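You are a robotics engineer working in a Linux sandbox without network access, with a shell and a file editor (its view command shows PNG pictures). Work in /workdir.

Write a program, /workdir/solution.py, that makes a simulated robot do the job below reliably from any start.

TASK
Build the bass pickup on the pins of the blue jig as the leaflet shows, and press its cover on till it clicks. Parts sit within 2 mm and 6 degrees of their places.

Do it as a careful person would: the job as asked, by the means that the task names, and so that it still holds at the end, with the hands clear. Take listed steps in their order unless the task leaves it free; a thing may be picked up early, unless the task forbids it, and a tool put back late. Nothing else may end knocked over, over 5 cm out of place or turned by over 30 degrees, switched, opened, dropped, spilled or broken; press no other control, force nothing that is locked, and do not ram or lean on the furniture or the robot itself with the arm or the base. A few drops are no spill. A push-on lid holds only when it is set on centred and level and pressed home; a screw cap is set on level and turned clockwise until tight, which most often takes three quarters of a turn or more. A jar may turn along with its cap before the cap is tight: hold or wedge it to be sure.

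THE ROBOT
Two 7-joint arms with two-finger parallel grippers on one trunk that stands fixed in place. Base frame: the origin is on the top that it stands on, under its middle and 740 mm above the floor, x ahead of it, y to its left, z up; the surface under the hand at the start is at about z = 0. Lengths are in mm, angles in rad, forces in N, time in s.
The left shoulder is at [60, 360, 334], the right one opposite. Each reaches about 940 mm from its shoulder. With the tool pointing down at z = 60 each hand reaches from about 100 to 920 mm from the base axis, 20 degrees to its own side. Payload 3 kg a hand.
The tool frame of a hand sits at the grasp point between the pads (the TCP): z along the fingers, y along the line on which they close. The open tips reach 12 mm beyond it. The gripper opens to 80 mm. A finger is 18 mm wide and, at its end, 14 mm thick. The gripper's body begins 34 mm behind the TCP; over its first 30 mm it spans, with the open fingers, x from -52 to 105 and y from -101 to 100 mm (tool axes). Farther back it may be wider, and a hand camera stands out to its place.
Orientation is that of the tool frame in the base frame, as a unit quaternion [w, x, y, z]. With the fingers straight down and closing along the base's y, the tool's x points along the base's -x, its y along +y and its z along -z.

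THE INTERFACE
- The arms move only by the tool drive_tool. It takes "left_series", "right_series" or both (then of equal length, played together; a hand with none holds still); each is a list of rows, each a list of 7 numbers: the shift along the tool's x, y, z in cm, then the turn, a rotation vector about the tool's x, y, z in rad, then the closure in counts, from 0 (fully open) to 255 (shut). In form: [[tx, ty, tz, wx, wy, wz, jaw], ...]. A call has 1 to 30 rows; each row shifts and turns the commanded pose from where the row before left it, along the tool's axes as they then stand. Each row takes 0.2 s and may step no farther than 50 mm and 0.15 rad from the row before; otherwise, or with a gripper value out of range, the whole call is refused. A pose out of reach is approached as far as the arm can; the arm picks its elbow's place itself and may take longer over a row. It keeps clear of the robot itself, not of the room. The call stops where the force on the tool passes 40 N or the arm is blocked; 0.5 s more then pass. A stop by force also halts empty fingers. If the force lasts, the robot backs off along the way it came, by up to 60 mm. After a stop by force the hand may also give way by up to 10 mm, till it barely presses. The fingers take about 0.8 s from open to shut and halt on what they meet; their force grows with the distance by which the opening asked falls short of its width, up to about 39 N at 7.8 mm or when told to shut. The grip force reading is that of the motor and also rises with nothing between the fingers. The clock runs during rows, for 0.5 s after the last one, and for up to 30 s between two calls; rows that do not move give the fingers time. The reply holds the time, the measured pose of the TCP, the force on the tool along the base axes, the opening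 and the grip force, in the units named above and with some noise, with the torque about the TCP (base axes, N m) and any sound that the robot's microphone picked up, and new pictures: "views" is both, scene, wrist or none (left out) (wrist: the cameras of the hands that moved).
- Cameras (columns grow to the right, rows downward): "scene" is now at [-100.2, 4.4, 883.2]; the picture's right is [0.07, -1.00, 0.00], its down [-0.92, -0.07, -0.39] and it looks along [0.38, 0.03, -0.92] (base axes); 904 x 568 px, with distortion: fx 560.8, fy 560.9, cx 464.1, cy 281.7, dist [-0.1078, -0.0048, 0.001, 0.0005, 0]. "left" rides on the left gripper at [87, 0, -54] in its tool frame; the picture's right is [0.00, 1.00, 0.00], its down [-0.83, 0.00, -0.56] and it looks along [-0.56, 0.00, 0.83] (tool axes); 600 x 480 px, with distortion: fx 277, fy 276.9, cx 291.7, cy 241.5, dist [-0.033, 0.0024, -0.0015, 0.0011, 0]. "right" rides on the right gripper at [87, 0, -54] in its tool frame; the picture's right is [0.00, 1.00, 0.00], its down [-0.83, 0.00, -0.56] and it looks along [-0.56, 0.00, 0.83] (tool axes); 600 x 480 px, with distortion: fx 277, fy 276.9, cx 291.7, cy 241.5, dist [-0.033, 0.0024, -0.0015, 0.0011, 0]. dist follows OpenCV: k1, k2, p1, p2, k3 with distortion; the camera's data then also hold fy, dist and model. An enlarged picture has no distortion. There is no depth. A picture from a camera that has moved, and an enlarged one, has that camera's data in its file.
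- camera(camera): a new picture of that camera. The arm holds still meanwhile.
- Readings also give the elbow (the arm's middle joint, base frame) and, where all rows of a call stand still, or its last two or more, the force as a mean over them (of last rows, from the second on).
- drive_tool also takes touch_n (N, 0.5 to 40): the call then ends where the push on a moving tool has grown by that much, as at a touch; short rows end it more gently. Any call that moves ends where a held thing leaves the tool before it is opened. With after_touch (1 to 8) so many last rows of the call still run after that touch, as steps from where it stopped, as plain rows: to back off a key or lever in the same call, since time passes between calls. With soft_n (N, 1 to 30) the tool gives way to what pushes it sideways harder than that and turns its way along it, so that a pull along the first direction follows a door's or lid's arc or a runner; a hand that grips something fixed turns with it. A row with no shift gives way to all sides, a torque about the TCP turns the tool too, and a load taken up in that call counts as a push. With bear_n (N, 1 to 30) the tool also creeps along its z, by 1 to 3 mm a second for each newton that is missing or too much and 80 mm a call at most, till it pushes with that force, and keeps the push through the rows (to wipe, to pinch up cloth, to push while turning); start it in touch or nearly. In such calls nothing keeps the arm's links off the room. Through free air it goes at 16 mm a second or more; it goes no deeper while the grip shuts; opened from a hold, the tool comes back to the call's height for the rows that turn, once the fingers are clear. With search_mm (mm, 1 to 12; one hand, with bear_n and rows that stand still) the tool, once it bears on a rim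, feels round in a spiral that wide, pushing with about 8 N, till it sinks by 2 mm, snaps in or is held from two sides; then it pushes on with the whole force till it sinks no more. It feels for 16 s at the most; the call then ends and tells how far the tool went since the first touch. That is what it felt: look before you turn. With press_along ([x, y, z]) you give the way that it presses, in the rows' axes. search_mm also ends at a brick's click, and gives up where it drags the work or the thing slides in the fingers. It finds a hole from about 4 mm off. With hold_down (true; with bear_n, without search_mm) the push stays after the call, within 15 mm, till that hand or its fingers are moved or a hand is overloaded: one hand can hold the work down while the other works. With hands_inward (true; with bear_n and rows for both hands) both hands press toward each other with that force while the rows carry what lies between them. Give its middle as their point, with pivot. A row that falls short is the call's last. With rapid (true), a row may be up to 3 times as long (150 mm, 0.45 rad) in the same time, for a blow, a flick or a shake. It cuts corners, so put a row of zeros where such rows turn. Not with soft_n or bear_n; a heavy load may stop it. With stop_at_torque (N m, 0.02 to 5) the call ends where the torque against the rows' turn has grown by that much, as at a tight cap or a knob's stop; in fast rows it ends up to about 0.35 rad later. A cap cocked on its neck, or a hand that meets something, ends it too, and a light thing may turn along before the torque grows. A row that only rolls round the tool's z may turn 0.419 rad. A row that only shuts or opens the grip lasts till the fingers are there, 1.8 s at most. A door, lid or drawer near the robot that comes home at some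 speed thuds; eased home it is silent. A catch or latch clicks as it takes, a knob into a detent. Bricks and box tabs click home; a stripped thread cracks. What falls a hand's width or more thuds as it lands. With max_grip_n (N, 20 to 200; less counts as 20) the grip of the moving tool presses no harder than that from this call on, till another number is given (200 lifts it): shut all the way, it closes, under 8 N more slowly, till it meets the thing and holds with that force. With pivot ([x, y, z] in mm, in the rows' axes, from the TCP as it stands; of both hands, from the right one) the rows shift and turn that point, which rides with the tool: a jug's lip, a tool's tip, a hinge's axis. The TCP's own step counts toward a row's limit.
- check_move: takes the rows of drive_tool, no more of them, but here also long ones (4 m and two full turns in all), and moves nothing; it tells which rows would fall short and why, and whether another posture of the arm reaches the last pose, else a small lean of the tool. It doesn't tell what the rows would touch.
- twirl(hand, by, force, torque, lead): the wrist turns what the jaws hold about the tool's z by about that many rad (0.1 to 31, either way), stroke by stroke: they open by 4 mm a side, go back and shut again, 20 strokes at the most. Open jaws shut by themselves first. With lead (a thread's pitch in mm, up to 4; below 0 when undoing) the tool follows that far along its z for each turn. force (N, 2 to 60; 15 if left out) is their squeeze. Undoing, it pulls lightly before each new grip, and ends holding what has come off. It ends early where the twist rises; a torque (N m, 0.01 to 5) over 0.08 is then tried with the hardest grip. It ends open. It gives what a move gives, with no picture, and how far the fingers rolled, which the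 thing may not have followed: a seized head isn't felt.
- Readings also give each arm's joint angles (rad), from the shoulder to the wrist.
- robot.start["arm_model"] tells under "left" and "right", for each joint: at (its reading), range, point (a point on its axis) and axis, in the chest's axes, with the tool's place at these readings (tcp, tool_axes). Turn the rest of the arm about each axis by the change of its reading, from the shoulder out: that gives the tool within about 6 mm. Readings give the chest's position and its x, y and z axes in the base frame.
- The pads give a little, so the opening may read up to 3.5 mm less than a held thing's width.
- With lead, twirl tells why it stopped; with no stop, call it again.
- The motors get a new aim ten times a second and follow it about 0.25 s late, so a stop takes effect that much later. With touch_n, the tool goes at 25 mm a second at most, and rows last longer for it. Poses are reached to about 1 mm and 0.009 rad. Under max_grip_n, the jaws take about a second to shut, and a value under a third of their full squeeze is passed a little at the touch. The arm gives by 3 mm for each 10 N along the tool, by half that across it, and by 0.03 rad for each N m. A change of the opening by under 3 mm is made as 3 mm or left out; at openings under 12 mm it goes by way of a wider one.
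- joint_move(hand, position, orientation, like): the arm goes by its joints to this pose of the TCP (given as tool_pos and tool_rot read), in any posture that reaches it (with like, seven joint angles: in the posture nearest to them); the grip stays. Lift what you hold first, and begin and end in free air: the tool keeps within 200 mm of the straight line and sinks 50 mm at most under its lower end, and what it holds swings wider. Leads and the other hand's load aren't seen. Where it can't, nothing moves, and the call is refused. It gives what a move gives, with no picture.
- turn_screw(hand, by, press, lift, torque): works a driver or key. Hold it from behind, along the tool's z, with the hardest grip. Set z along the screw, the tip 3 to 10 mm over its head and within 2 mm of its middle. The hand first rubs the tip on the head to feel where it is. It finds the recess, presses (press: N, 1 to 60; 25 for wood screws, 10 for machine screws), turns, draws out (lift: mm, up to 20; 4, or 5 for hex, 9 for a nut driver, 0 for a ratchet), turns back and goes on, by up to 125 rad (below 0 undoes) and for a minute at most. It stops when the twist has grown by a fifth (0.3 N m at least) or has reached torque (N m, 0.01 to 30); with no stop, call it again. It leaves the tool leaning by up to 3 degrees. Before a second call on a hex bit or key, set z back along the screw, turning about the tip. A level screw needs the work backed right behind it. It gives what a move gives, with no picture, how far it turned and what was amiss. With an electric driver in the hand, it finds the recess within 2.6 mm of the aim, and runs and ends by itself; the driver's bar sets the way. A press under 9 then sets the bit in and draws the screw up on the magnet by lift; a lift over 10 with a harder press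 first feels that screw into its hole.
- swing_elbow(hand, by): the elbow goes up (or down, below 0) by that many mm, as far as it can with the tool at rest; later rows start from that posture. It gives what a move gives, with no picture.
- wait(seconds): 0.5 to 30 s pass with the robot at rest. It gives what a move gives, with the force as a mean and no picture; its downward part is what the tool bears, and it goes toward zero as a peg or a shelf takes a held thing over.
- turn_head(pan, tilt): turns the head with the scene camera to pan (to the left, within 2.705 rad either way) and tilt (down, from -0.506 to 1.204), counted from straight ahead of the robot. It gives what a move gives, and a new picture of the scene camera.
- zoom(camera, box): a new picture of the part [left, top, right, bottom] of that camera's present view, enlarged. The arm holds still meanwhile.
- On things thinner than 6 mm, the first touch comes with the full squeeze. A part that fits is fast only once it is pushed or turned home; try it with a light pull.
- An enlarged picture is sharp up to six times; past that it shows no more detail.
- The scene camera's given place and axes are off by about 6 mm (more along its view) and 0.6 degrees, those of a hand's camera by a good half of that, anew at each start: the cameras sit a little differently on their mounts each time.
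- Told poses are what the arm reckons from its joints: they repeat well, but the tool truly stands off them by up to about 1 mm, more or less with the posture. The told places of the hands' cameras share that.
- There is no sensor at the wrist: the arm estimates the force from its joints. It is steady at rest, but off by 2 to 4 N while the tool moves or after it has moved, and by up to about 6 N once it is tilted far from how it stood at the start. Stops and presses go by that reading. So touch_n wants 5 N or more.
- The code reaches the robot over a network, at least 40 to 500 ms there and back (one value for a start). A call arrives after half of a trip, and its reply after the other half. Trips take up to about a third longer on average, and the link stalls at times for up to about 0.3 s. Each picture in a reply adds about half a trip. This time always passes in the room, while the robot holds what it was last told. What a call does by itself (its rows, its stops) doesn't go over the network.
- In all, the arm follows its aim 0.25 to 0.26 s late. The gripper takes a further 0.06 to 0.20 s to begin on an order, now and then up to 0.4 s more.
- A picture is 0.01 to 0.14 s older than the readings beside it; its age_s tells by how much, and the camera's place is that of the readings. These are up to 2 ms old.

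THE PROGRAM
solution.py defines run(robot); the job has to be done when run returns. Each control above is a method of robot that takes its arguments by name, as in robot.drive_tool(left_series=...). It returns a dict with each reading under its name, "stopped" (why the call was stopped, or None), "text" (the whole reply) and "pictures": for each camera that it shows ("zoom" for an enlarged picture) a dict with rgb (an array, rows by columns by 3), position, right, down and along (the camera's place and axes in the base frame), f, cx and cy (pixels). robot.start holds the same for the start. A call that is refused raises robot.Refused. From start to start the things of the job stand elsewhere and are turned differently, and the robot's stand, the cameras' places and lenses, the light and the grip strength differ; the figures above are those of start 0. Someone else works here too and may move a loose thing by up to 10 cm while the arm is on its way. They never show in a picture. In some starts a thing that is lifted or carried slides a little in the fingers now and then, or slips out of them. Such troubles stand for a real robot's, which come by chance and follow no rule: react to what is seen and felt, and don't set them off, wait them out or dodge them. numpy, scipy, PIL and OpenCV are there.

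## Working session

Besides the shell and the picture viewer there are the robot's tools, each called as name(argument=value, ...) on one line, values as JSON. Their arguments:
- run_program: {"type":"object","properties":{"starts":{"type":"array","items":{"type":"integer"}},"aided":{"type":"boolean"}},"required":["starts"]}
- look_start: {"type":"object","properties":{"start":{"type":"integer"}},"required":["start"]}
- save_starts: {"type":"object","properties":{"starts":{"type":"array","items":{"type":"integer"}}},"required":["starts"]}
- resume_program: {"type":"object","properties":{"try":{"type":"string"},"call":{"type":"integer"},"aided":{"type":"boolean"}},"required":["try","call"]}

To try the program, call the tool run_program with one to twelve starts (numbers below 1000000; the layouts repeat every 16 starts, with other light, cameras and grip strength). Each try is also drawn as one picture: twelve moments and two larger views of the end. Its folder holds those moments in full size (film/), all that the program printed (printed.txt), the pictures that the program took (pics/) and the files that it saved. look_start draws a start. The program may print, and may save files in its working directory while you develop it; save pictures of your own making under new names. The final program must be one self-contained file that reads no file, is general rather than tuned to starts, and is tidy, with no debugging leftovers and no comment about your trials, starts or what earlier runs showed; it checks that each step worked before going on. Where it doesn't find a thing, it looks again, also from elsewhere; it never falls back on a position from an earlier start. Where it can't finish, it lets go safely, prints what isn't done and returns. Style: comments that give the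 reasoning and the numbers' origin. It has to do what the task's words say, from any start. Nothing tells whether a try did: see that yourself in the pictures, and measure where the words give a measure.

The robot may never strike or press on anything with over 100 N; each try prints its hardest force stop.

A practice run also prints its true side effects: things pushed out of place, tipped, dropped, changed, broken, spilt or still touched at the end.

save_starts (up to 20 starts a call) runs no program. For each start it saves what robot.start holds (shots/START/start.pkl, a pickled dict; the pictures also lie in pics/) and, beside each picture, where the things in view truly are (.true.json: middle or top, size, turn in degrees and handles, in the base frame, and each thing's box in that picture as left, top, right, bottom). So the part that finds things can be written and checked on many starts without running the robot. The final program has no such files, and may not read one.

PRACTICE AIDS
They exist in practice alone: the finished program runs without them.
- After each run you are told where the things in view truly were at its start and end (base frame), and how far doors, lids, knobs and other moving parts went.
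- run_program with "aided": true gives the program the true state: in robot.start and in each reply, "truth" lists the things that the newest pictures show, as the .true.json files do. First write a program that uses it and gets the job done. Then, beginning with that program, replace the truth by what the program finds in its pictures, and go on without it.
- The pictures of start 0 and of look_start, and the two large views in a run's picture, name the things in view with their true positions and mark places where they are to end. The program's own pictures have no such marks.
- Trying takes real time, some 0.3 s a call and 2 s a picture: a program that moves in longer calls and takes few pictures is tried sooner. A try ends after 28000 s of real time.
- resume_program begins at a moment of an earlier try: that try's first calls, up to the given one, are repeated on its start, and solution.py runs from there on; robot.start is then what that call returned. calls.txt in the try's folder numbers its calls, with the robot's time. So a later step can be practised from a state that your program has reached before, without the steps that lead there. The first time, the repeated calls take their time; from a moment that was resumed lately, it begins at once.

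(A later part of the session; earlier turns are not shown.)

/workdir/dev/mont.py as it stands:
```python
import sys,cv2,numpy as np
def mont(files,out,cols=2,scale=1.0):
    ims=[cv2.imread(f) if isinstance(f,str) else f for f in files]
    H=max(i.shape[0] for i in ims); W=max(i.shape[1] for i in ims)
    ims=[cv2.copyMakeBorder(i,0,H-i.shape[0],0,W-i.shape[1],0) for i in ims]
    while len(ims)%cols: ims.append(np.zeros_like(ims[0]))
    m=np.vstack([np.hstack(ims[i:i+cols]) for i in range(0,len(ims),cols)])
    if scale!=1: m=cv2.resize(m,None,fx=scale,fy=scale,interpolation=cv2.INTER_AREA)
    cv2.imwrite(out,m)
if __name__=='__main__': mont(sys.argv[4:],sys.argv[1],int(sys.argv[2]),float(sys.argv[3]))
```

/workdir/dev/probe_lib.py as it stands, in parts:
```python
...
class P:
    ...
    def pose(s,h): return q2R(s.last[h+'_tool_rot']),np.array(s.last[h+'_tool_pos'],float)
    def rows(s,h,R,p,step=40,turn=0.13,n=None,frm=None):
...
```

View /workdir/pics/b.png

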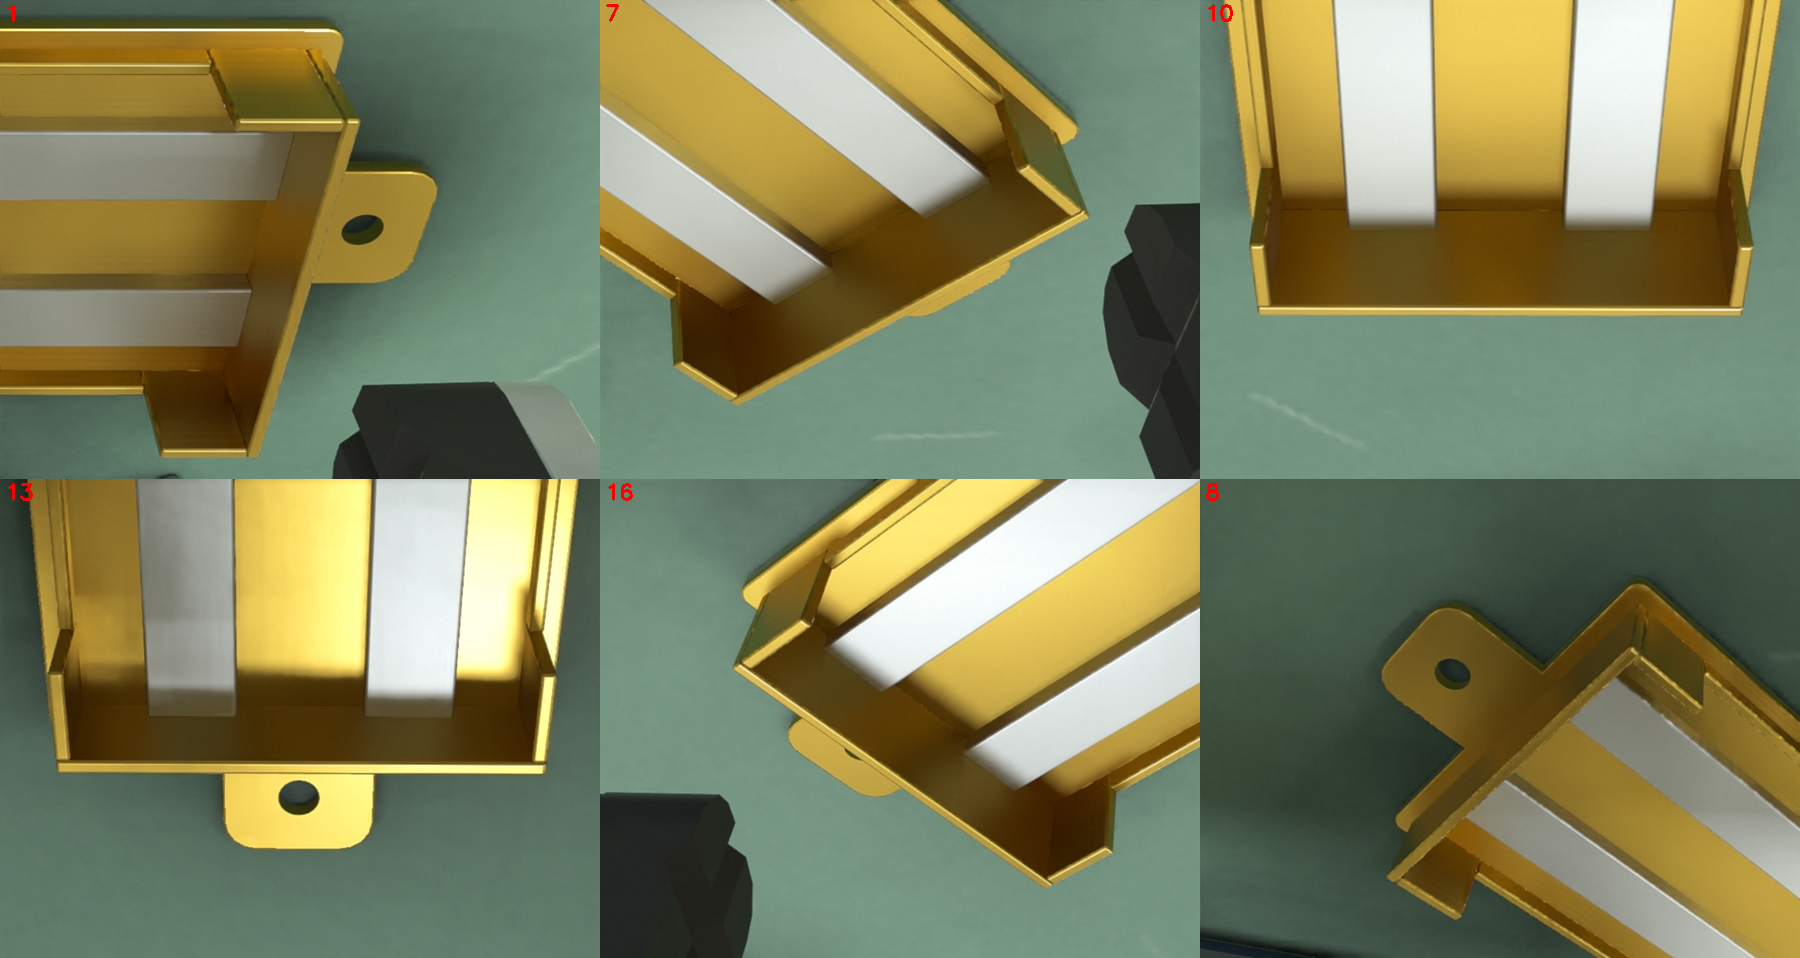

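View /workdir/pics/a.png

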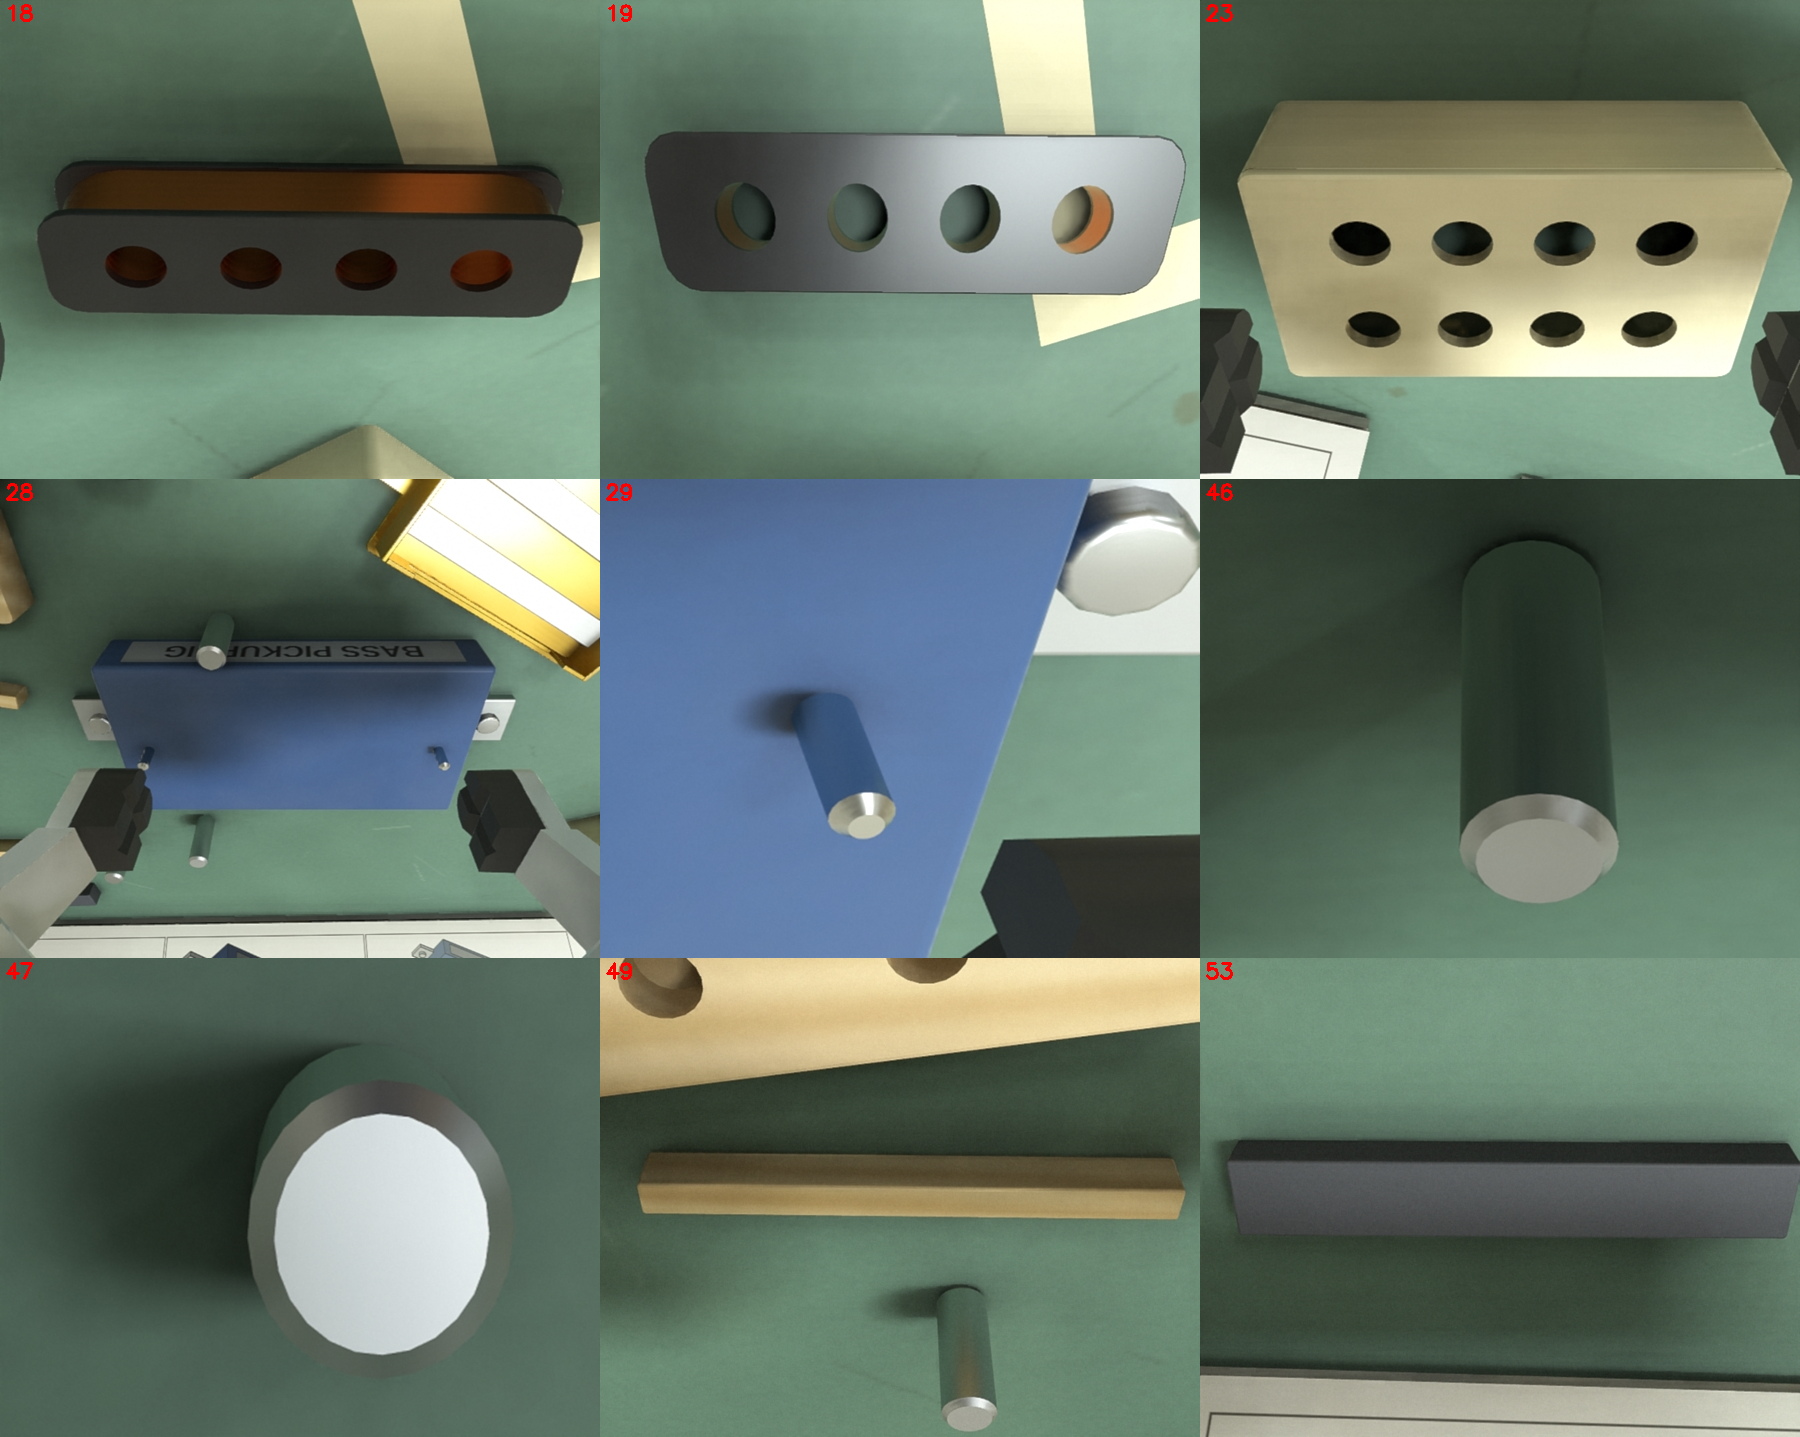

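```bash
cd /workdir; cat > dev/geo.py <<'EOF'
"""offline: bundle adjustment of part dimensions"""
import numpy as np, cv2, pickle
from scipy.spatial.transform import Rotation as Rot
from scipy.ndimage import gaussian_filter1d
np.set_printoptions(precision=2,suppress=True,linewidth=200)
def rv(w): return Rot.from_rotvec(w).as_matrix()
def Rz(a): return rv([0,0,a])
class M:
    def __init__(s): s.rows=[]; s.boxes=[]
    # row: p(3) t(3) n1(3) n2(3) r kind
    def line(s,a,b,n,n1=(0,0,0),n2=(0,0,0),r=0,m=0.08):
        a,b=np.array(a,float),np.array(b,float); t=(b-a)/np.linalg.norm(b-a)
        for u in np.linspace(m,1-m,n) if n>1 else [.5]:
            s.rows.append([*(a+u*(b-a)-r*(np.array(n1)+np.array(n2))),*t,*n1,*n2,r])
    def arc(s,c,R,n,a0=0,a1=2*np.pi):
        for a in a0+(a1-a0)*(np.arange(n)+.5)/n:
            s.rows.append([c[0]+R*np.cos(a),c[1]+R*np.sin(a),c[2],-np.sin(a),np.cos(a),0,0,0,0,0,0,0,0])
    def box(s,lo,hi): s.boxes.append([np.minimum(lo,hi),np.maximum(lo,hi)])
    def block(s,L,W,z0,z1,r,nl,nw,nz=0,bottom=True,rb=None):
        s.box([-L/2,-W/2,z0],[L/2,W/2,z1])
        for z,nz_,rr in ((z1,1,r),(z0,-1,r if rb is None else rb))[:2 if bottom else 1]:
            for a in(-1,1):
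                s.line([-L/2,a*W/2,z],[L/2,a*W/2,z],nl,(0,a,0),(0,0,nz_),rr)
                s.line([a*L/2,-W/2,z],[a*L/2,W/2,z],nw,(a,0,0),(0,0,nz_),rr,m=.18)
        if nz:
            for a in(-1,1):
                for b in(-1,1): s.line([a*L/2,b*W/2,z0],[a*L/2,b*W/2,z1],nz,(a,0,0),(0,b,0),r,m=.25)
    def done(s):
        s.A=np.array(s.rows); s.B=np.array(s.boxes).reshape(-1,2,3); return s
def edgepts(m,eye):
    A=m.A; p,t,n1,n2,r=A[:,:3],A[:,3:6],A[:,6:9],A[:,9:12],A[:,12:]
    d=eye-p; f1=(n1*d).sum(1)[:,None]; f2=(n2*d).sum(1)[:,None]
    sil=(f1*f2<0)
    n=np.where(sil,n1*abs(f2)+n2*abs(f1),n1+n2); n/=np.maximum(np.linalg.norm(n,axis=1,keepdims=True),1e-9)
    return p+r*n,t,((f1>0)|(f2>0)|(r==0)&(f1==0)&(f2==0))[:,0],sil[:,0]
def hidden(P,eye,B,shr=0.25):
    if not len(B): return np.zeros(len(P),bool)
    d=(eye-P)[:,None]; d=np.where(abs(d)<1e-9,1e-9,d)
    a=(B[None,:,0]+shr-P[:,None])/d; b=(B[None,:,1]-shr-P[:,None])/d
    t0=np.minimum(a,b).max(2); t1=np.maximum(a,b).min(2)
    return ((t1>np.maximum(t0,0))&(t0>0.008)&(t0<1)).any(1)
def proj(v,Pc): return Pc[:,:2]/Pc[:,2:]*v['f']+[v['cx'],v['cy']]
def prep(pic):
    if 'im' not in pic: pic['im']=cv2.GaussianBlur(np.sqrt(pic['rgb'].astype(np.float32)+8)*12,(0,0),0.8)
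    return pic['im']
def profiles(im,uv,n,rng,half=3):
    s=np.arange(-rng-1,rng+1.01,0.5); t=np.c_[-n[:,1],n[:,0]]
    acc=0
    for k in np.linspace(-half,half,5):
        X=uv[:,None]+n[:,None]*s[None,:,None]+t[:,None]*k
        acc=acc+cv2.remap(im,X[...,0].astype(np.float32),X[...,1].astype(np.float32),cv2.INTER_LINEAR,borderMode=cv2.BORDER_REPLICATE)
    acc/=5
    g=np.linalg.norm(acc[:,4:]-acc[:,:-4],axis=2)/2
    return s[2:-2],g
def peaks(s,g,sig):
    pk=np.zeros_like(g); pk[:,1:-1]=(g[:,1:-1]>=g[:,:-2])&(g[:,1:-1]>g[:,2:])
    sc=pk*g/(g+8)*np.exp(-.5*(s/sig)**2)
    i=np.clip(sc.argmax(1),1,len(s)-2); k=np.arange(len(g))
    a,b,c=g[k,i-1],g[k,i],g[k,i+1]
    d=s[i]+.25*(a-c)/np.minimum(a-2*b+c,-1e-6)
    return d,np.where(sc[k,i]>0.02,np.clip((b-1.5)/5,0,1),0)
CAMR=np.array([[0,1,0],[-.8271,0,-.5621],[-.5621,0,.8271]]).T
CAMP=np.array([87,0,-54.])
def campose(pic,ex,dv=np.zeros(6)):
    C=np.array([pic['right'],pic['down'],pic['along']]).T
    T=C@CAMR.T
    return rv(dv[3:]/100)@T@rv(ex[3:]/100)@CAMR, pic['position']+T@ex[:3]+dv[:3]
# ---- parametric parts
def base(q):
    m=M(); g=q
    m.box([-g['fl'],-g['fw'],0],[g['fl'],g['fw'],g['ft']])
    for a in(-1,1):
        m.box([a*g['xi'],-g['yo'],0],[a*g['xo'],g['yo'],g['H']])
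        m.box([a*g['fl'],-g['ew'],0],[a*(g['el']-1),g['ew'],g['ft']])
        m.box([-g['xi'],a*g['yi'],0],[g['xi'],a*g['yo'],g['lip']])
        m.box([-g['xi'],a*g['s0'],0],[g['xi'],a*g['s1'],g['sh']])
        m.arc([a*g['hx'],0,g['ft']],g['hr'],14)
        for z,k in((g['ft'],1),(0,-1)):
            m.line([a*g['el'],-5,z],[a*g['el'],5,z],4,(a,0,0),(0,0,k),.3)
            m.line([-45,a*g['fw'],z],[45,a*g['fw'],z],16,(0,a,0),(0,0,k),.3)
        for y,k in((g['s0'],-1),(g['s1'],1)): m.line([-44,a*y,g['sh']],[44,a*y,g['sh']],16,(0,a*k,0),(0,0,1),.2)
        for y,k in((g['yi'],-1),(g['yo'],1)): m.line([-34,a*y,g['lip']],[34,a*y,g['lip']],10,(0,a*k,0),(0,0,1),.3)
        for x,k in((g['xi'],-1),(g['xo'],1)): m.line([a*x,-24,g['H']],[a*x,24,g['H']],10,(a*k,0,0),(0,0,1),.3)
        for b in(-1,1):
            m.box([a*g['px'],b*g['yi'],0],[a*g['xi'],b*g['yo'],g['H']])
            m.line([a*g['xi'],b*8,g['sh']],[a*g['xi'],b*16,g['sh']],4)
            for z,k in((g['ft'],1),(0,-1)):
                m.line([a*50,b*g['ew'],z],[a*60,b*g['ew'],z],4,(0,b,0),(0,0,k),.3)
                m.line([a*g['fl'],b*11,z],[a*g['fl'],b*25,z],4,(a,0,0),(0,0,k),.3)
            for y,k in((g['yi'],-1),(g['yo'],1)):
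                m.line([a*g['px'],b*y,g['H']],[a*g['xi'],b*y,g['H']],4,(0,b*k,0),(0,0,1),.3,m=.2)
                m.line([a*g['px'],b*y,g['lip']],[a*g['px'],b*y,g['H']],3,(0,b*k,0),(-a,0,0),.3,m=.25)
    return m.done()
BASE=dict(fl=48.5,fw=28.5,ft=1.5,xi=44.8,xo=46.1,yi=24.8,yo=26.1,H=14.5,ew=9,el=64.5,lip=4.5,s0=7.3,s1=16.7,sh=4.5,hx=57,hr=2.5,px=35)
def coil(g):
    m=M()
    m.block(2*g['l'],2*g['w'],g['H']-g['t'],g['H'],.2,14,0); m.block(2*g['l'],2*g['w'],0,g['t'],.2,14,0)
    m.box([-42,-11,0],[42,11,g['H']])
    for a in(-1,1):
        for z,k in((g['H'],1),(g['H']-g['t'],-1),(0,-1)): m.line([a*g['l'],-6,z],[a*g['l'],6,z],5,(a,0,0),(0,0,k),.2)
    for i in(-1.5,-.5,.5,1.5): m.arc([i*g['p'],0,g['H']],g['hr'],14)
    return m.done()
COIL=dict(l=44,w=12,H=13,t=1.2,p=19,hr=5.2)
def cover(g):
    m=M(); m.block(2*g['l'],2*g['w'],0,g['H'],g['r'],14,8,rb=.2)
    for i in(-1.5,-.5,.5,1.5):
        for j in(-1,1): m.arc([i*g['p'],j*g['py'],g['H']],g['hr'],12)
    return m.done()
COVER=dict(l=48.5,w=28.5,H=24,r=.5,p=19,py=12,hr=5.6)
def bar(g):
    m=M(); m.block(2*g['l'],2*g['w'],0,g['H'],.4,16,4,2); return m.done()
def jig(g):
    m=M(); m.block(2*g['l'],2*g['w'],0,g['H'],g['r'],20,14,3)
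    for a in(-1,1):
        m.box([a*g['l'],-g['tw'],0],[a*g['tl'],g['tw'],g['th']])
        m.line([a*g['tl'],-g['tw'],g['th']],[a*g['tl'],g['tw'],g['th']],6,(a,0,0),(0,0,1),.4)
        for b in(-1,1): m.line([a*g['l'],b*g['tw'],g['th']],[a*g['tl'],b*g['tw'],g['th']],6,(0,b,0),(0,0,1),.4,m=.15)
        m.arc([a*g['px'],0,g['ph']],g['pr0'],8)
        m.arc([a*g['px'],0,g['ph']-g['pc']],g['pr'],12)
    return m.done()
JIG=dict(l=70,w=40,H=20,r=1.5,tw=11,tl=92,th=3,px=57,ph=30,pr0=1.1,pr=2.1,pc=1)
def pole(g):
    m=M(); m.arc([0,0,g['H']],g['r0'],20); m.arc([0,0,g['H']-g['c']],g['r'],20); return m.done()
def blockm(g):
    m=M(); m.block(2*g['l'],2*g['w'],0,g['H'],g['r'],14,8)
    for i in(-1.5,-.5,.5,1.5):
        for j in(-1,1): m.arc([i*g['p'],j*g['py'],g['H']],g['hr'],12)
    return m.done()
def fingerboxes(w):
    return np.array([[[-9,s*w/2 if s>0 else -w/2-15,-8],[9,w/2+15 if s>0 else -w/2,12]] for s in(-1,1)]+[[[-11,s*w/2+3 if s>0 else -w/2-27,-36],[11,w/2+27 if s>0 else -w/2-3,-6]] for s in(-1,1)],float)
def observe(m,R,p,C,c,pic):
    eye=R.T@(c-p); P,t,ok,sil=edgepts(m,eye)
    Pc=(P@R.T+p-c)@C; uv=proj(pic,Pc); u2=proj(pic,((P+.1*t)@R.T+p-c)@C)-uv
    n=np.c_[-u2[:,1],u2[:,0]]/np.linalg.norm(u2,axis=1,keepdims=True)
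    return uv,n,P,eye,ok,Pc
def bundle(L,objs,ex,iters=(1.5,1,.7,.5,.35,.25,.2,.2),viewsig=(.15,.1),fixex=False):
    """objs: list of dict(fn,g,pose[x,y,z,yaw deg],views,free)"""
    names=[]; x=[]; sig=[]
    def add(k,v,s): names.append(k); x.append(v); sig.append(s)
    for h in ex:
        for i in range(6): add(('ex',h,i),ex[h][i],1e-4 if fixex else (4 if i<3 else .6))
    vk={}
    for oi,o in enumerate(objs):
        for i in range(4): add(('pose',oi,i),o['pose'][i],[10,10,.7,10][i])
        for k,v in o['g'].items(): add(('g',oi,k),v,1e-4 if k in o.get('fix',()) else 1.5)
        for vi in o['views']:
            key=L[vi]['state']['time']
            if key not in vk:
                vk[key]=1
                for i in range(6): add(('dv',key,i),0,viewsig[i//3])
    x=np.array(x,float); x0=x.copy(); sig=np.array(sig); ix={k:i for i,k in enumerate(names)}
    def unpack(x,oi,vi,m=None):
        o=objs[oi]; l=L[vi]
        m=m or o['fn']({k:x[ix['g',oi,k]] for k in o['g']})
        q=[x[ix['pose',oi,i]] for i in range(4)]
        C,c=campose(l['pic'],np.array([x[ix['ex',l['cam'],i]] for i in range(6)]),np.array([x[ix['dv',l['state']['time'],i]] for i in range(6)]))
        return m,Rz(np.radians(q[3])),np.array(q[:3]),C,c,l['pic']
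    for it,rng in enumerate(iters):
        H=np.diag(1/sig**2); b=(x0-x)/sig**2; allr=[]
        for oi,o in enumerate(objs):
            m0=unpack(x,oi,o['views'][0])[0]; mk={}
            for k in o['g']:
                x2=x.copy(); x2[ix['g',oi,k]]+=.01; mk[ix['g',oi,k]]=unpack(x2,oi,o['views'][0])[0]
            for vi in o['views']:
                a=unpack(x,oi,vi,m0); uv,n,P,eye,ok,Pc=observe(*a); pic=a[5]
                ok=ok&~hidden(P,eye,m0.B)&(uv>4).all(1)&(uv<np.array(pic['rgb'].shape[1::-1])-5).all(1)
                ok&=~hidden(Pc@CAMR.T+CAMP,CAMP,fingerboxes(80),-1)
                if ok.sum()<5: continue
                ppm=pic['f']/np.median(Pc[:,2])
                s,g=profiles(prep(pic),uv,n,int(rng*ppm*2.5)+2,half=min(3,ppm*.4))
                d,w=peaks(s,g,rng*ppm+.5); w=w*ok
                d=d/ppm
                w=w/(1+(d/(rng*.5))**2)/.15**2
                cols=[ix['ex',L[vi]['cam'],i] for i in range(6)]+[ix['pose',oi,i] for i in range(4)]+[ix['dv',L[vi]['state']['time'],i] for i in range(6)]+list(mk)
                J=[]
                for cI in cols:
                    x2=x.copy(); x2[cI]+=.01
                    J.append(((observe(*unpack(x2,oi,vi,mk.get(cI,m0)))[0]-uv)*n).sum(1)/.01/ppm)
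                J=np.array(J).T
                H[np.ix_(cols,cols)]+=J.T@(J*w[:,None]); b[cols]+=J.T@(w*d); allr+=list(d[w>0])
                L[vi]['ov']=(uv[ok],(uv+n*d[:,None]*ppm)[w>0])
        x=x+np.linalg.solve(H,b)
        print(it,rng,len(allr),'med|r|',round(np.median(np.abs(allr)),3))
    for h in ex: ex[h]=np.array([x[ix['ex',h,i]] for i in range(6)]); print(h,ex[h])
    for oi,o in enumerate(objs):
        o['pose']=[x[ix['pose',oi,i]] for i in range(4)]; o['g']={k:x[ix['g',oi,k]] for k in o['g']}
        print(o['fn'].__name__,np.array(o['pose']),{k:round(float(v),2) for k,v in o['g'].items()})
    print('view offsets rms',np.sqrt(np.mean([[x[ix['dv',k,i]]**2 for i in range(6)] for k in vk],0)))
def overlay(l):
    im=l['pic']['rgb'][:,:,::-1].copy()
    if 'ov' in l:
        for u in l['ov'][0]: cv2.circle(im,tuple(int(round(v*16)) for v in u),20,(0,0,255),-1,cv2.LINE_AA,4)
    return im
EOF
cat > dev/g1.py <<'EOF'
from geo import *
from mont import mont
L=pickle.load(open('../runs/006_start0/log.pkl','rb'))
ex={'left':np.zeros(6)}
cov=dict(fn=cover,g=COVER,pose=[430,185,0,-66],views=[23,24,25,26,27])
co=dict(fn=coil,g=COIL,pose=[317,224,0,-108],views=[18,19,20,21,22])
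for o in(cov,co): o['fix']=list(o['g'])
bundle(L,[cov,co],ex,iters=(4,3,2,1.5,1))
for o in(cov,co): o['fix']=[]
bundle(L,[cov,co],ex)
mont([overlay(L[i]) for i in (23,25,27,18,20,22)],'../pics/a.png',3)
pickle.dump((ex,cov,co),open('g1.pkl','wb'))
EOF
cd dev; python3 g1.py
```

```text
0 4 1347 med|r| 1.736
1 3 1344 med|r| 0.326
2 2 1344 med|r| 0.149
3 1.5 1344 med|r| 0.129
4 1 1343 med|r| 0.117
left [-1.11 -2.25 -1.04  0.33  0.55  0.09]
cover [429.98 185.85   0.18 -66.17] {'l': 48.5, 'w': 28.5, 'H': 24.0, 'r': 0.5, 'p': 19.0, 'py': 12.0, 'hr': 5.6}
coil [ 317.7   224.25   -0.15 -108.35] {'l': 44.0, 'w': 12.0, 'H': 13.0, 't': 1.2, 'p': 19.0, 'hr': 5.2}
view offsets rms [0.1  0.11 0.15 0.07 0.06 0.08]
0 1.5 1344 med|r| 0.156
1 1 1344 med|r| 0.064
2 0.7 1344 med|r| 0.051
3 0.5 1344 med|r| 0.045
4 0.35 1344 med|r| 0.042
5 0.25 1344 med|r| 0.04
6 0.2 1343 med|r| 0.038
7 0.2 1342 med|r| 0.036
left [-1.15 -2.29 -0.85  0.3   0.54  0.13]
cover [430.04 185.86  -0.07 -66.19] {'l': 48.58, 'w': 28.6, 'H': 24.15, 'r': 1.2, 'p': 18.96, 'py': 12.17, 'hr': 5.6}
coil [ 317.6   224.18    0.14 -108.4 ] {'l': 43.92, 'w': 11.85, 'H': 12.97, 't': 1.16, 'p': 18.99, 'hr': 5.06}
view offsets rms [0.07 0.06 0.06 0.03 0.03 0.03]
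```

View /workdir/pics/a.png

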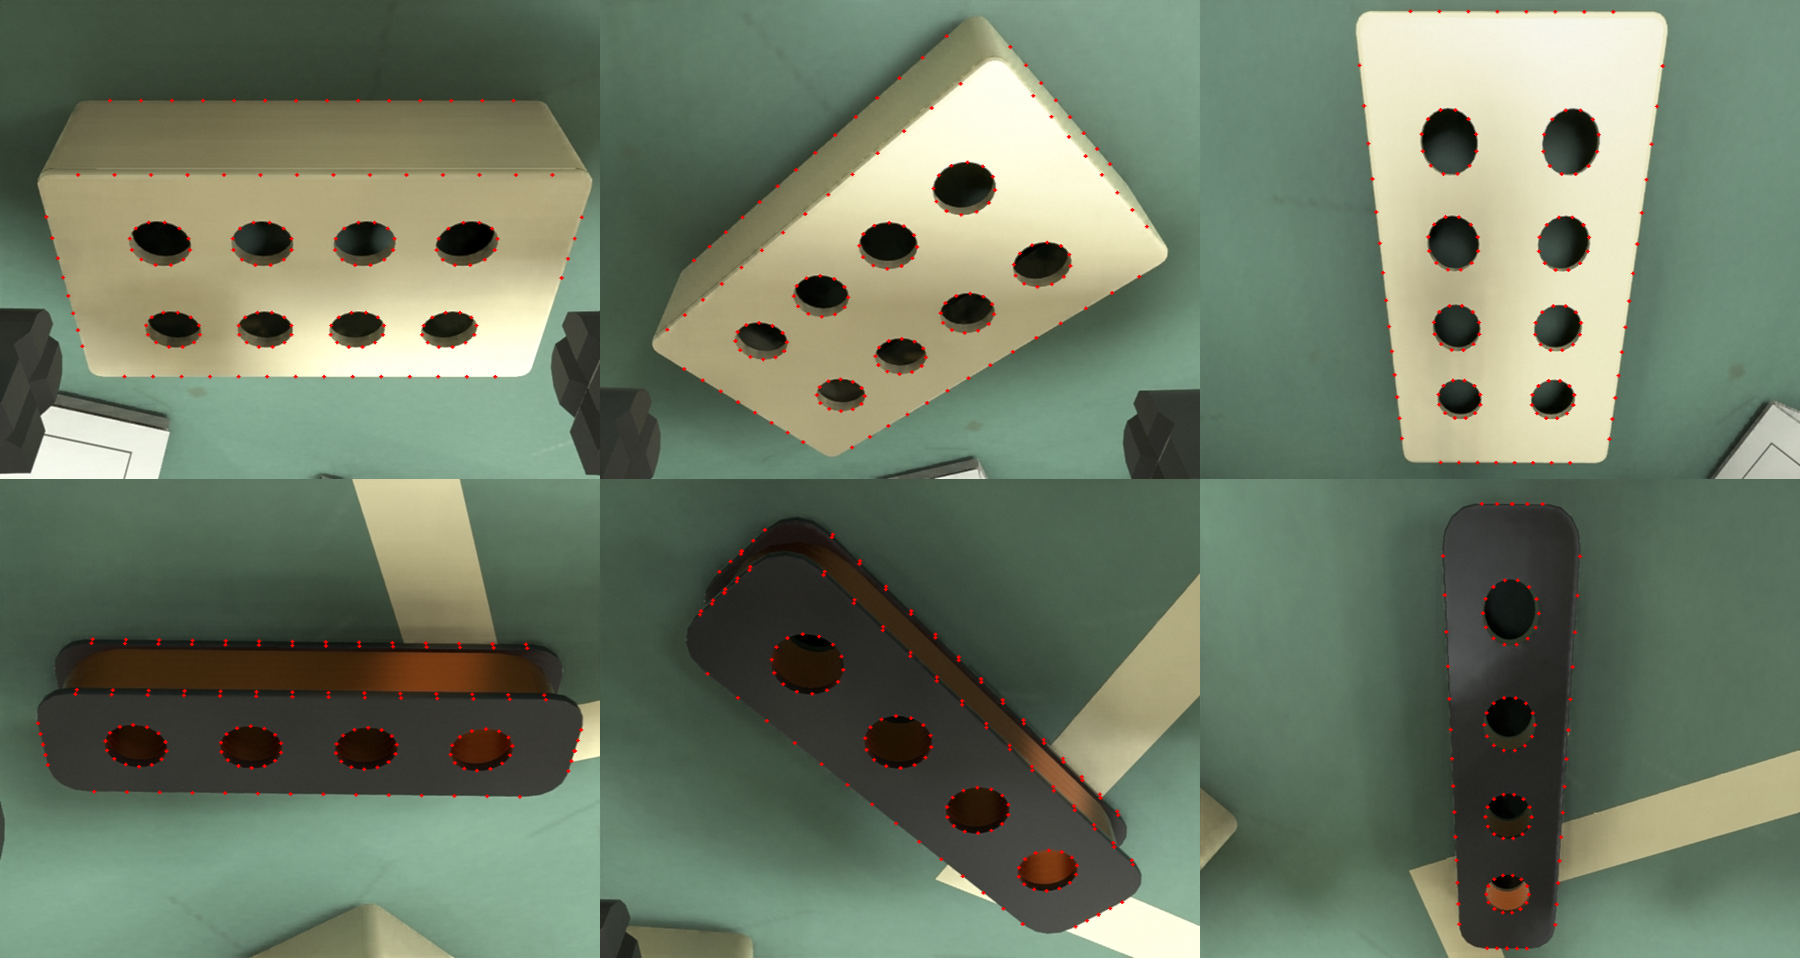

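```bash
cd /workdir/dev; cat > g2.py <<'EOF'
from geo import *
from mont import mont
L=pickle.load(open('../runs/006_start0/log.pkl','rb'))
ex,cov,co=pickle.load(open('g1.pkl','rb'))
ba=dict(fn=base,g=BASE,pose=[264.3,72.3,0,60],views=list(range(18)))
ba['fix']=list(BASE); bundle(L,[ba],ex,iters=(1.5,1,.7),fixex=True)
ba['fix']=[]; bundle(L,[ba],ex,iters=(.7,.5,.5,.35,.3,.25,.2),fixex=True)
def tri(obs):
    A=0;b=0
    for vi,uv in obs:
        pic=L[vi]['pic']; C,c=campose(pic,ex[L[vi]['cam']]); d=C@[(uv[0]-pic['cx'])/pic['f'],(uv[1]-pic['cy'])/pic['f'],1]; d/=np.linalg.norm(d)
        Q=np.eye(3)-np.outer(d,d); A=A+Q; b=b+Q@c
    return np.linalg.solve(A,b)
mont([overlay(L[i]) for i in (1,7,13)]+[overlay(L[i]) for i in (31,32,33)],'../pics/a.png',3)
pickle.dump(ba,open('g2.pkl','wb'))
EOF
python3 g2.py
```

```text
0 1.5 3283 med|r| 0.574
1 1 3278 med|r| 0.394
2 0.7 3273 med|r| 0.282
left [-1.15 -2.29 -0.85  0.3   0.54  0.13]
base [264.94  72.31  -0.03  59.78] {'fl': 48.5, 'fw': 28.5, 'ft': 1.5, 'xi': 44.8, 'xo': 46.1, 'yi': 24.8, 'yo': 26.1, 'H': 14.5, 'ew': 9.0, 'el': 64.5, 'lip': 4.5, 's0': 7.3, 's1': 16.7, 'sh': 4.5, 'hx': 57.0, 'hr': 2.5, 'px': 35.0}
view offsets rms [0.19 0.23 0.42 0.32 0.23 0.13]
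0 0.7 3272 med|r| 0.378
1 0.5 3303 med|r| 0.214
2 0.5 3299 med|r| 0.182
3 0.35 3313 med|r| 0.145
4 0.3 3313 med|r| 0.129
5 0.25 3312 med|r| 0.117
6 0.2 3307 med|r| 0.106
left [-1.15 -2.29 -0.85  0.3   0.54  0.13]
base [264.98  71.96   0.89  59.62] {'fl': 48.48, 'fw': 28.55, 'ft': 1.43, 'xi': 44.5, 'xo': 46.16, 'yi': 24.8, 'yo': 26.09, 'H': 13.89, 'ew': 8.99, 'el': 64.42, 'lip': 3.74, 's0': 7.22, 's1': 17.01, 'sh': 4.31, 'hx': 56.98, 'hr': 2.36, 'px': 34.05}
view offsets rms [0.04 0.28 0.22 0.13 0.05 0.07]
```

View /workdir/pics/a.png

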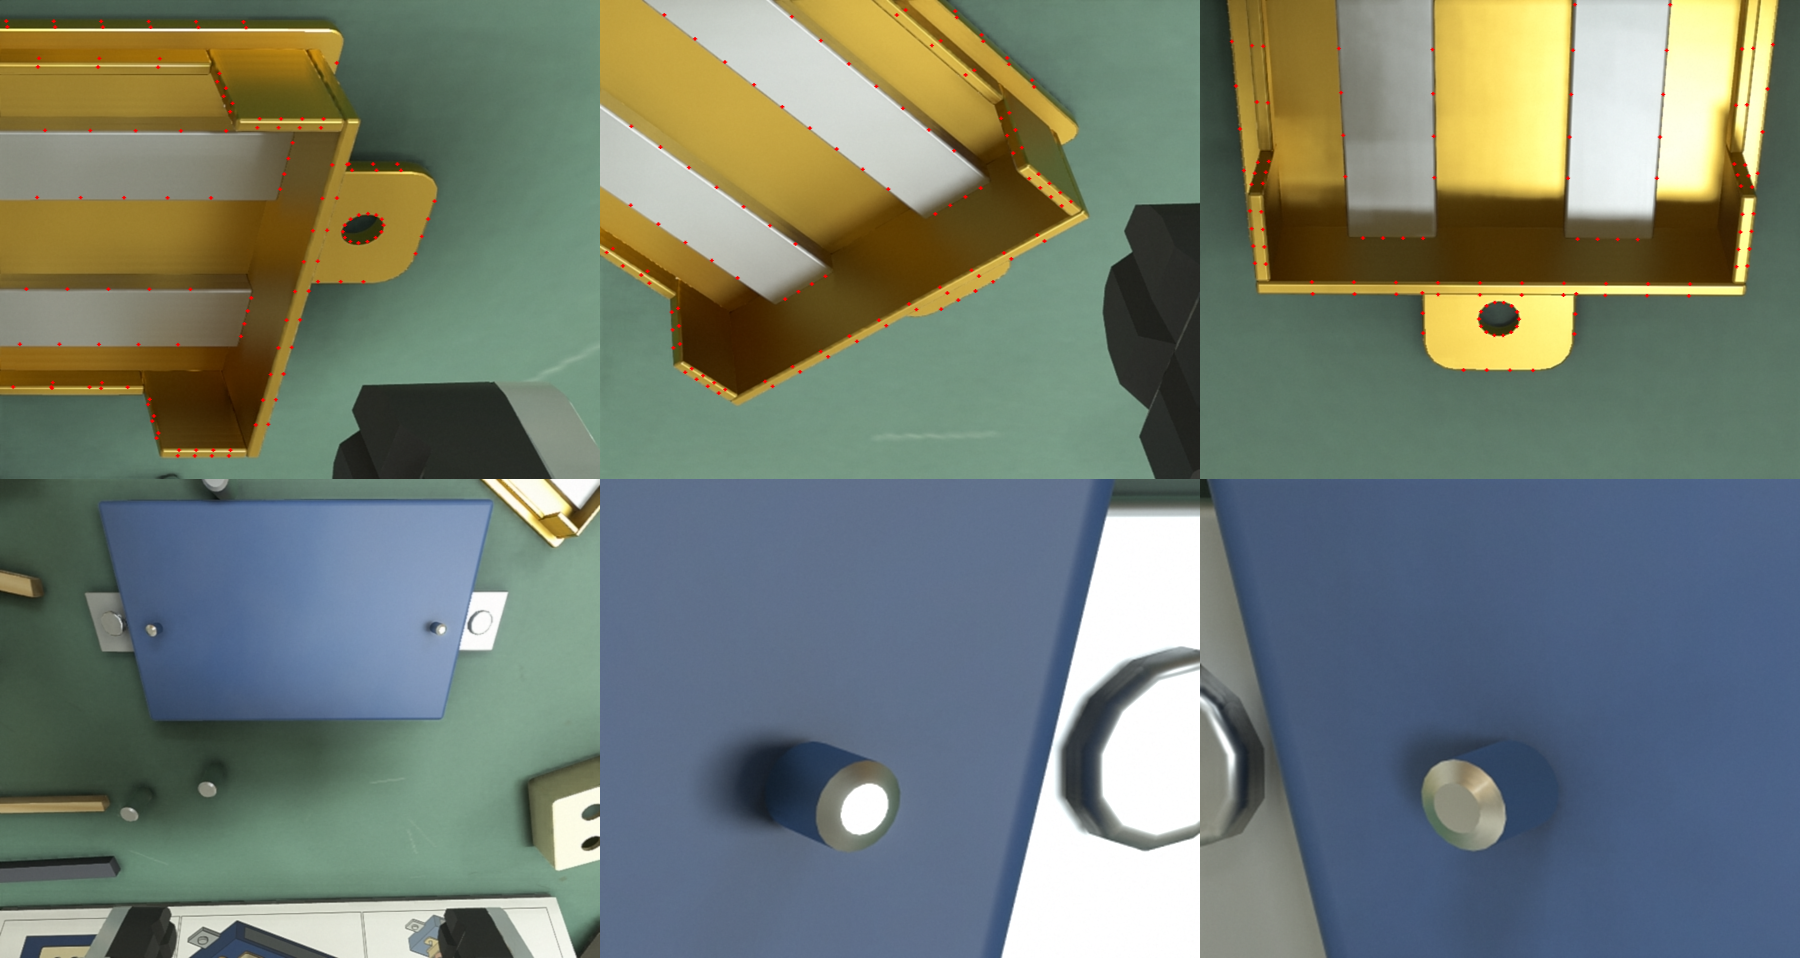

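```bash
cd /workdir/dev; sed -i "s/\[10,10,.7,10\]\[i\]/[10,10,o.get('zs',.7),10][i]/" geo.py; cat > g2.py <<'EOF'
from geo import *
from mont import mont
L=pickle.load(open('../runs/006_start0/log.pkl','rb'))
ex,cov,co=pickle.load(open('g1.pkl','rb'))
def tri(obs):
    A=0;b=0
    for vi,uv in obs:
        pic=L[vi]['pic']; C,c=campose(pic,ex[L[vi]['cam']]); d=C@[(uv[0]-pic['cx'])/pic['f'],(uv[1]-pic['cy'])/pic['f'],1]; d/=np.linalg.norm(d)
        Q=np.eye(3)-np.outer(d,d); A=A+Q; b=b+Q@c
    return np.linalg.solve(A,b)
p1=tri([(29,(267,347)),(32,(264,329))]); print(p1)
print(tri([(28,(144,286)),(31,(152,151))]),tri([(28,(445,286)),(31,(441,150))]))
for a,b in (((91,190),(100,24)),((494,189),(492,25)),((73,218),(85,114)),((515,217),(507,113)),((506,260),(500,171)),((449,329),(442,239))): print(tri([(28,a),(31,b)]))
BASE.update(ft=2.5,H=14.5,lip=5.5,sh=5.2,px=34.5,xi=44.6,s0=7.2,s1=17.1,hr=2.4)
ba=dict(fn=base,g=BASE,pose=[264.7,72.2,0,59.7],views=list(range(18)),zs=.1)
bundle(L,[ba],ex,iters=(.7,.5,.5,.35,.3,.25,.2,.15),fixex=True)
mont([overlay(L[i]) for i in (1,7,13)],'../pics/a.png',3)
pickle.dump(ba,open('g2.pkl','wb'))
EOF
python3 g2.py
```

```text
[340.91  49.88  28.99]
[340.54 -63.6   27.87] [340.69  50.04  27.86]
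[301.46 -75.71  19.55]
[302.39  62.34  18.27]
[329.02 -99.18   1.88]
[329.52  85.26   1.13]
[352.7   87.88   3.32]
[379.74  62.35  19.12]
0 0.7 3296 med|r| 0.384
1 0.5 3316 med|r| 0.212
2 0.5 3306 med|r| 0.152
3 0.35 3302 med|r| 0.105
4 0.3 3285 med|r| 0.093
5 0.25 3285 med|r| 0.09
6 0.2 3273 med|r| 0.089
7 0.15 3264 med|r| 0.088
left [-1.15 -2.29 -0.85  0.3   0.54  0.13]
base [265.04  72.     0.17  59.64] {'fl': 48.6, 'fw': 28.63, 'ft': 1.9, 'xi': 44.57, 'xo': 46.25, 'yi': 24.74, 'yo': 26.2, 'H': 14.32, 'ew': 9.01, 'el': 64.49, 'lip': 4.62, 's0': 7.18, 's1': 17.08, 'sh': 4.7, 'hx': 57.06, 'hr': 2.37, 'px': 34.11}
view offsets rms [0.06 0.3  0.2  0.16 0.07 0.06]
```

View /workdir/pics/a.png

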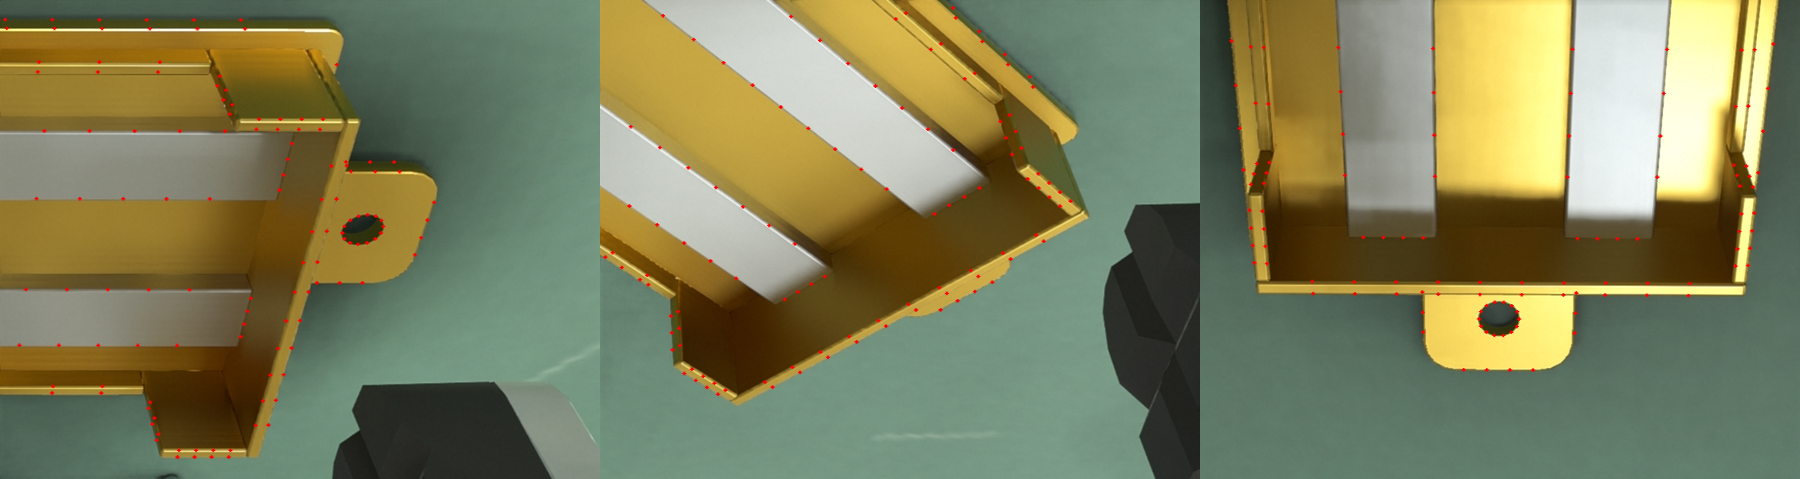

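```bash
cd /workdir/dev; cat > g3.py <<'EOF'
from geo import *
from mont import mont
L=pickle.load(open('../runs/006_start0/log.pkl','rb'))
ex,cov,co=pickle.load(open('g1.pkl','rb'))
JIG.update(ph=29,tw=11.5,tl=93,th=3)
j=dict(fn=jig,g=JIG,pose=[340.8,-6.9,0,-90.1],views=list(range(28,46)),zs=.1)
bundle(L,[j],ex,iters=(1,1,.7,.5,.5,.35,.3,.25,.2,.15),fixex=True)
p=dict(fn=pole,g=dict(H=24,r0=3.8,r=4.75,c=1),pose=[416,-55,0,0],views=[46,47,48],zs=.1)
bundle(L,[p],ex,iters=(1,1,.7,.5,.5,.35,.3,.25,.2,.15),fixex=True)
ex={'right':np.zeros(6)}
sp=dict(fn=bar,g=dict(l=44,w=3.5,H=8),pose=[318,-162,0,-101],views=[49,50,51,52],zs=.3)
mg=dict(fn=bar,g=dict(l=44,w=6.6,H=8),pose=[493,-178,0,-86],views=[53,54],zs=.3)
for o in(sp,mg): o['fix']=list(o['g'])
bundle(L,[sp,mg],ex,iters=(4,3,2,1.5,1,.7,.5))
for o in(sp,mg): o['fix']=[]
bundle(L,[sp,mg],ex,iters=(.5,.4,.3,.2,.2))
def tri(obs):
    A=0;b=0
    for vi,uv in obs:
        pic=L[vi]['pic']; C,c=campose(pic,ex[L[vi]['cam']]); d=C@[(uv[0]-pic['cx'])/pic['f'],(uv[1]-pic['cy'])/pic['f'],1]; d/=np.linalg.norm(d)
        Q=np.eye(3)-np.outer(d,d); A=A+Q; b=b+Q@c
    return np.linalg.solve(A,b)
mont([overlay(L[i]) for i in (34,43,29,51,53,56)],'../pics/a.png',3)
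EOF
python3 g3.py | grep -v 'med|r'
```

```text
left [-1.15 -2.29 -0.85  0.3   0.54  0.13]
jig [340.92  -6.97   0.17 -90.13] {'l': 70.38, 'w': 40.29, 'H': 19.31, 'r': 2.78, 'tw': 11.91, 'tl': 92.14, 'th': 2.71, 'px': 57.06, 'ph': 28.32, 'pr0': 1.11, 'pr': 2.01, 'pc': 1.0}
view offsets rms [0.12 0.13 0.14 0.1  0.12 0.04]
left [-1.15 -2.29 -0.85  0.3   0.54  0.13]
pole [416.59 -54.47  -0.    -0.  ] {'H': 22.98, 'r0': 4.65, 'r': 4.68, 'c': -0.0}
view offsets rms [0.17 0.08 0.04 0.03 0.07 0.04]
right [-0.77 -1.95 -3.7   0.46  0.88 -0.18]
bar [ 318.4  -161.74    0.04 -101.37] {'l': 44.0, 'w': 3.5, 'H': 8.0}
bar [ 492.37 -177.33   -0.05  -86.06] {'l': 44.0, 'w': 6.6, 'H': 8.0}
view offsets rms [0.59 0.15 0.24 0.09 0.31 0.15]
right [-0.46 -2.34 -3.43  0.6   0.6   0.05]
bar [ 317.91 -162.11    0.07 -101.44] {'l': 44.08, 'w': 3.41, 'H': 7.62}
bar [ 492.48 -177.98   -0.08  -86.16] {'l': 44.03, 'w': 6.59, 'H': 7.83}
view offsets rms [0.03 0.03 0.05 0.02 0.02 0.02]
```

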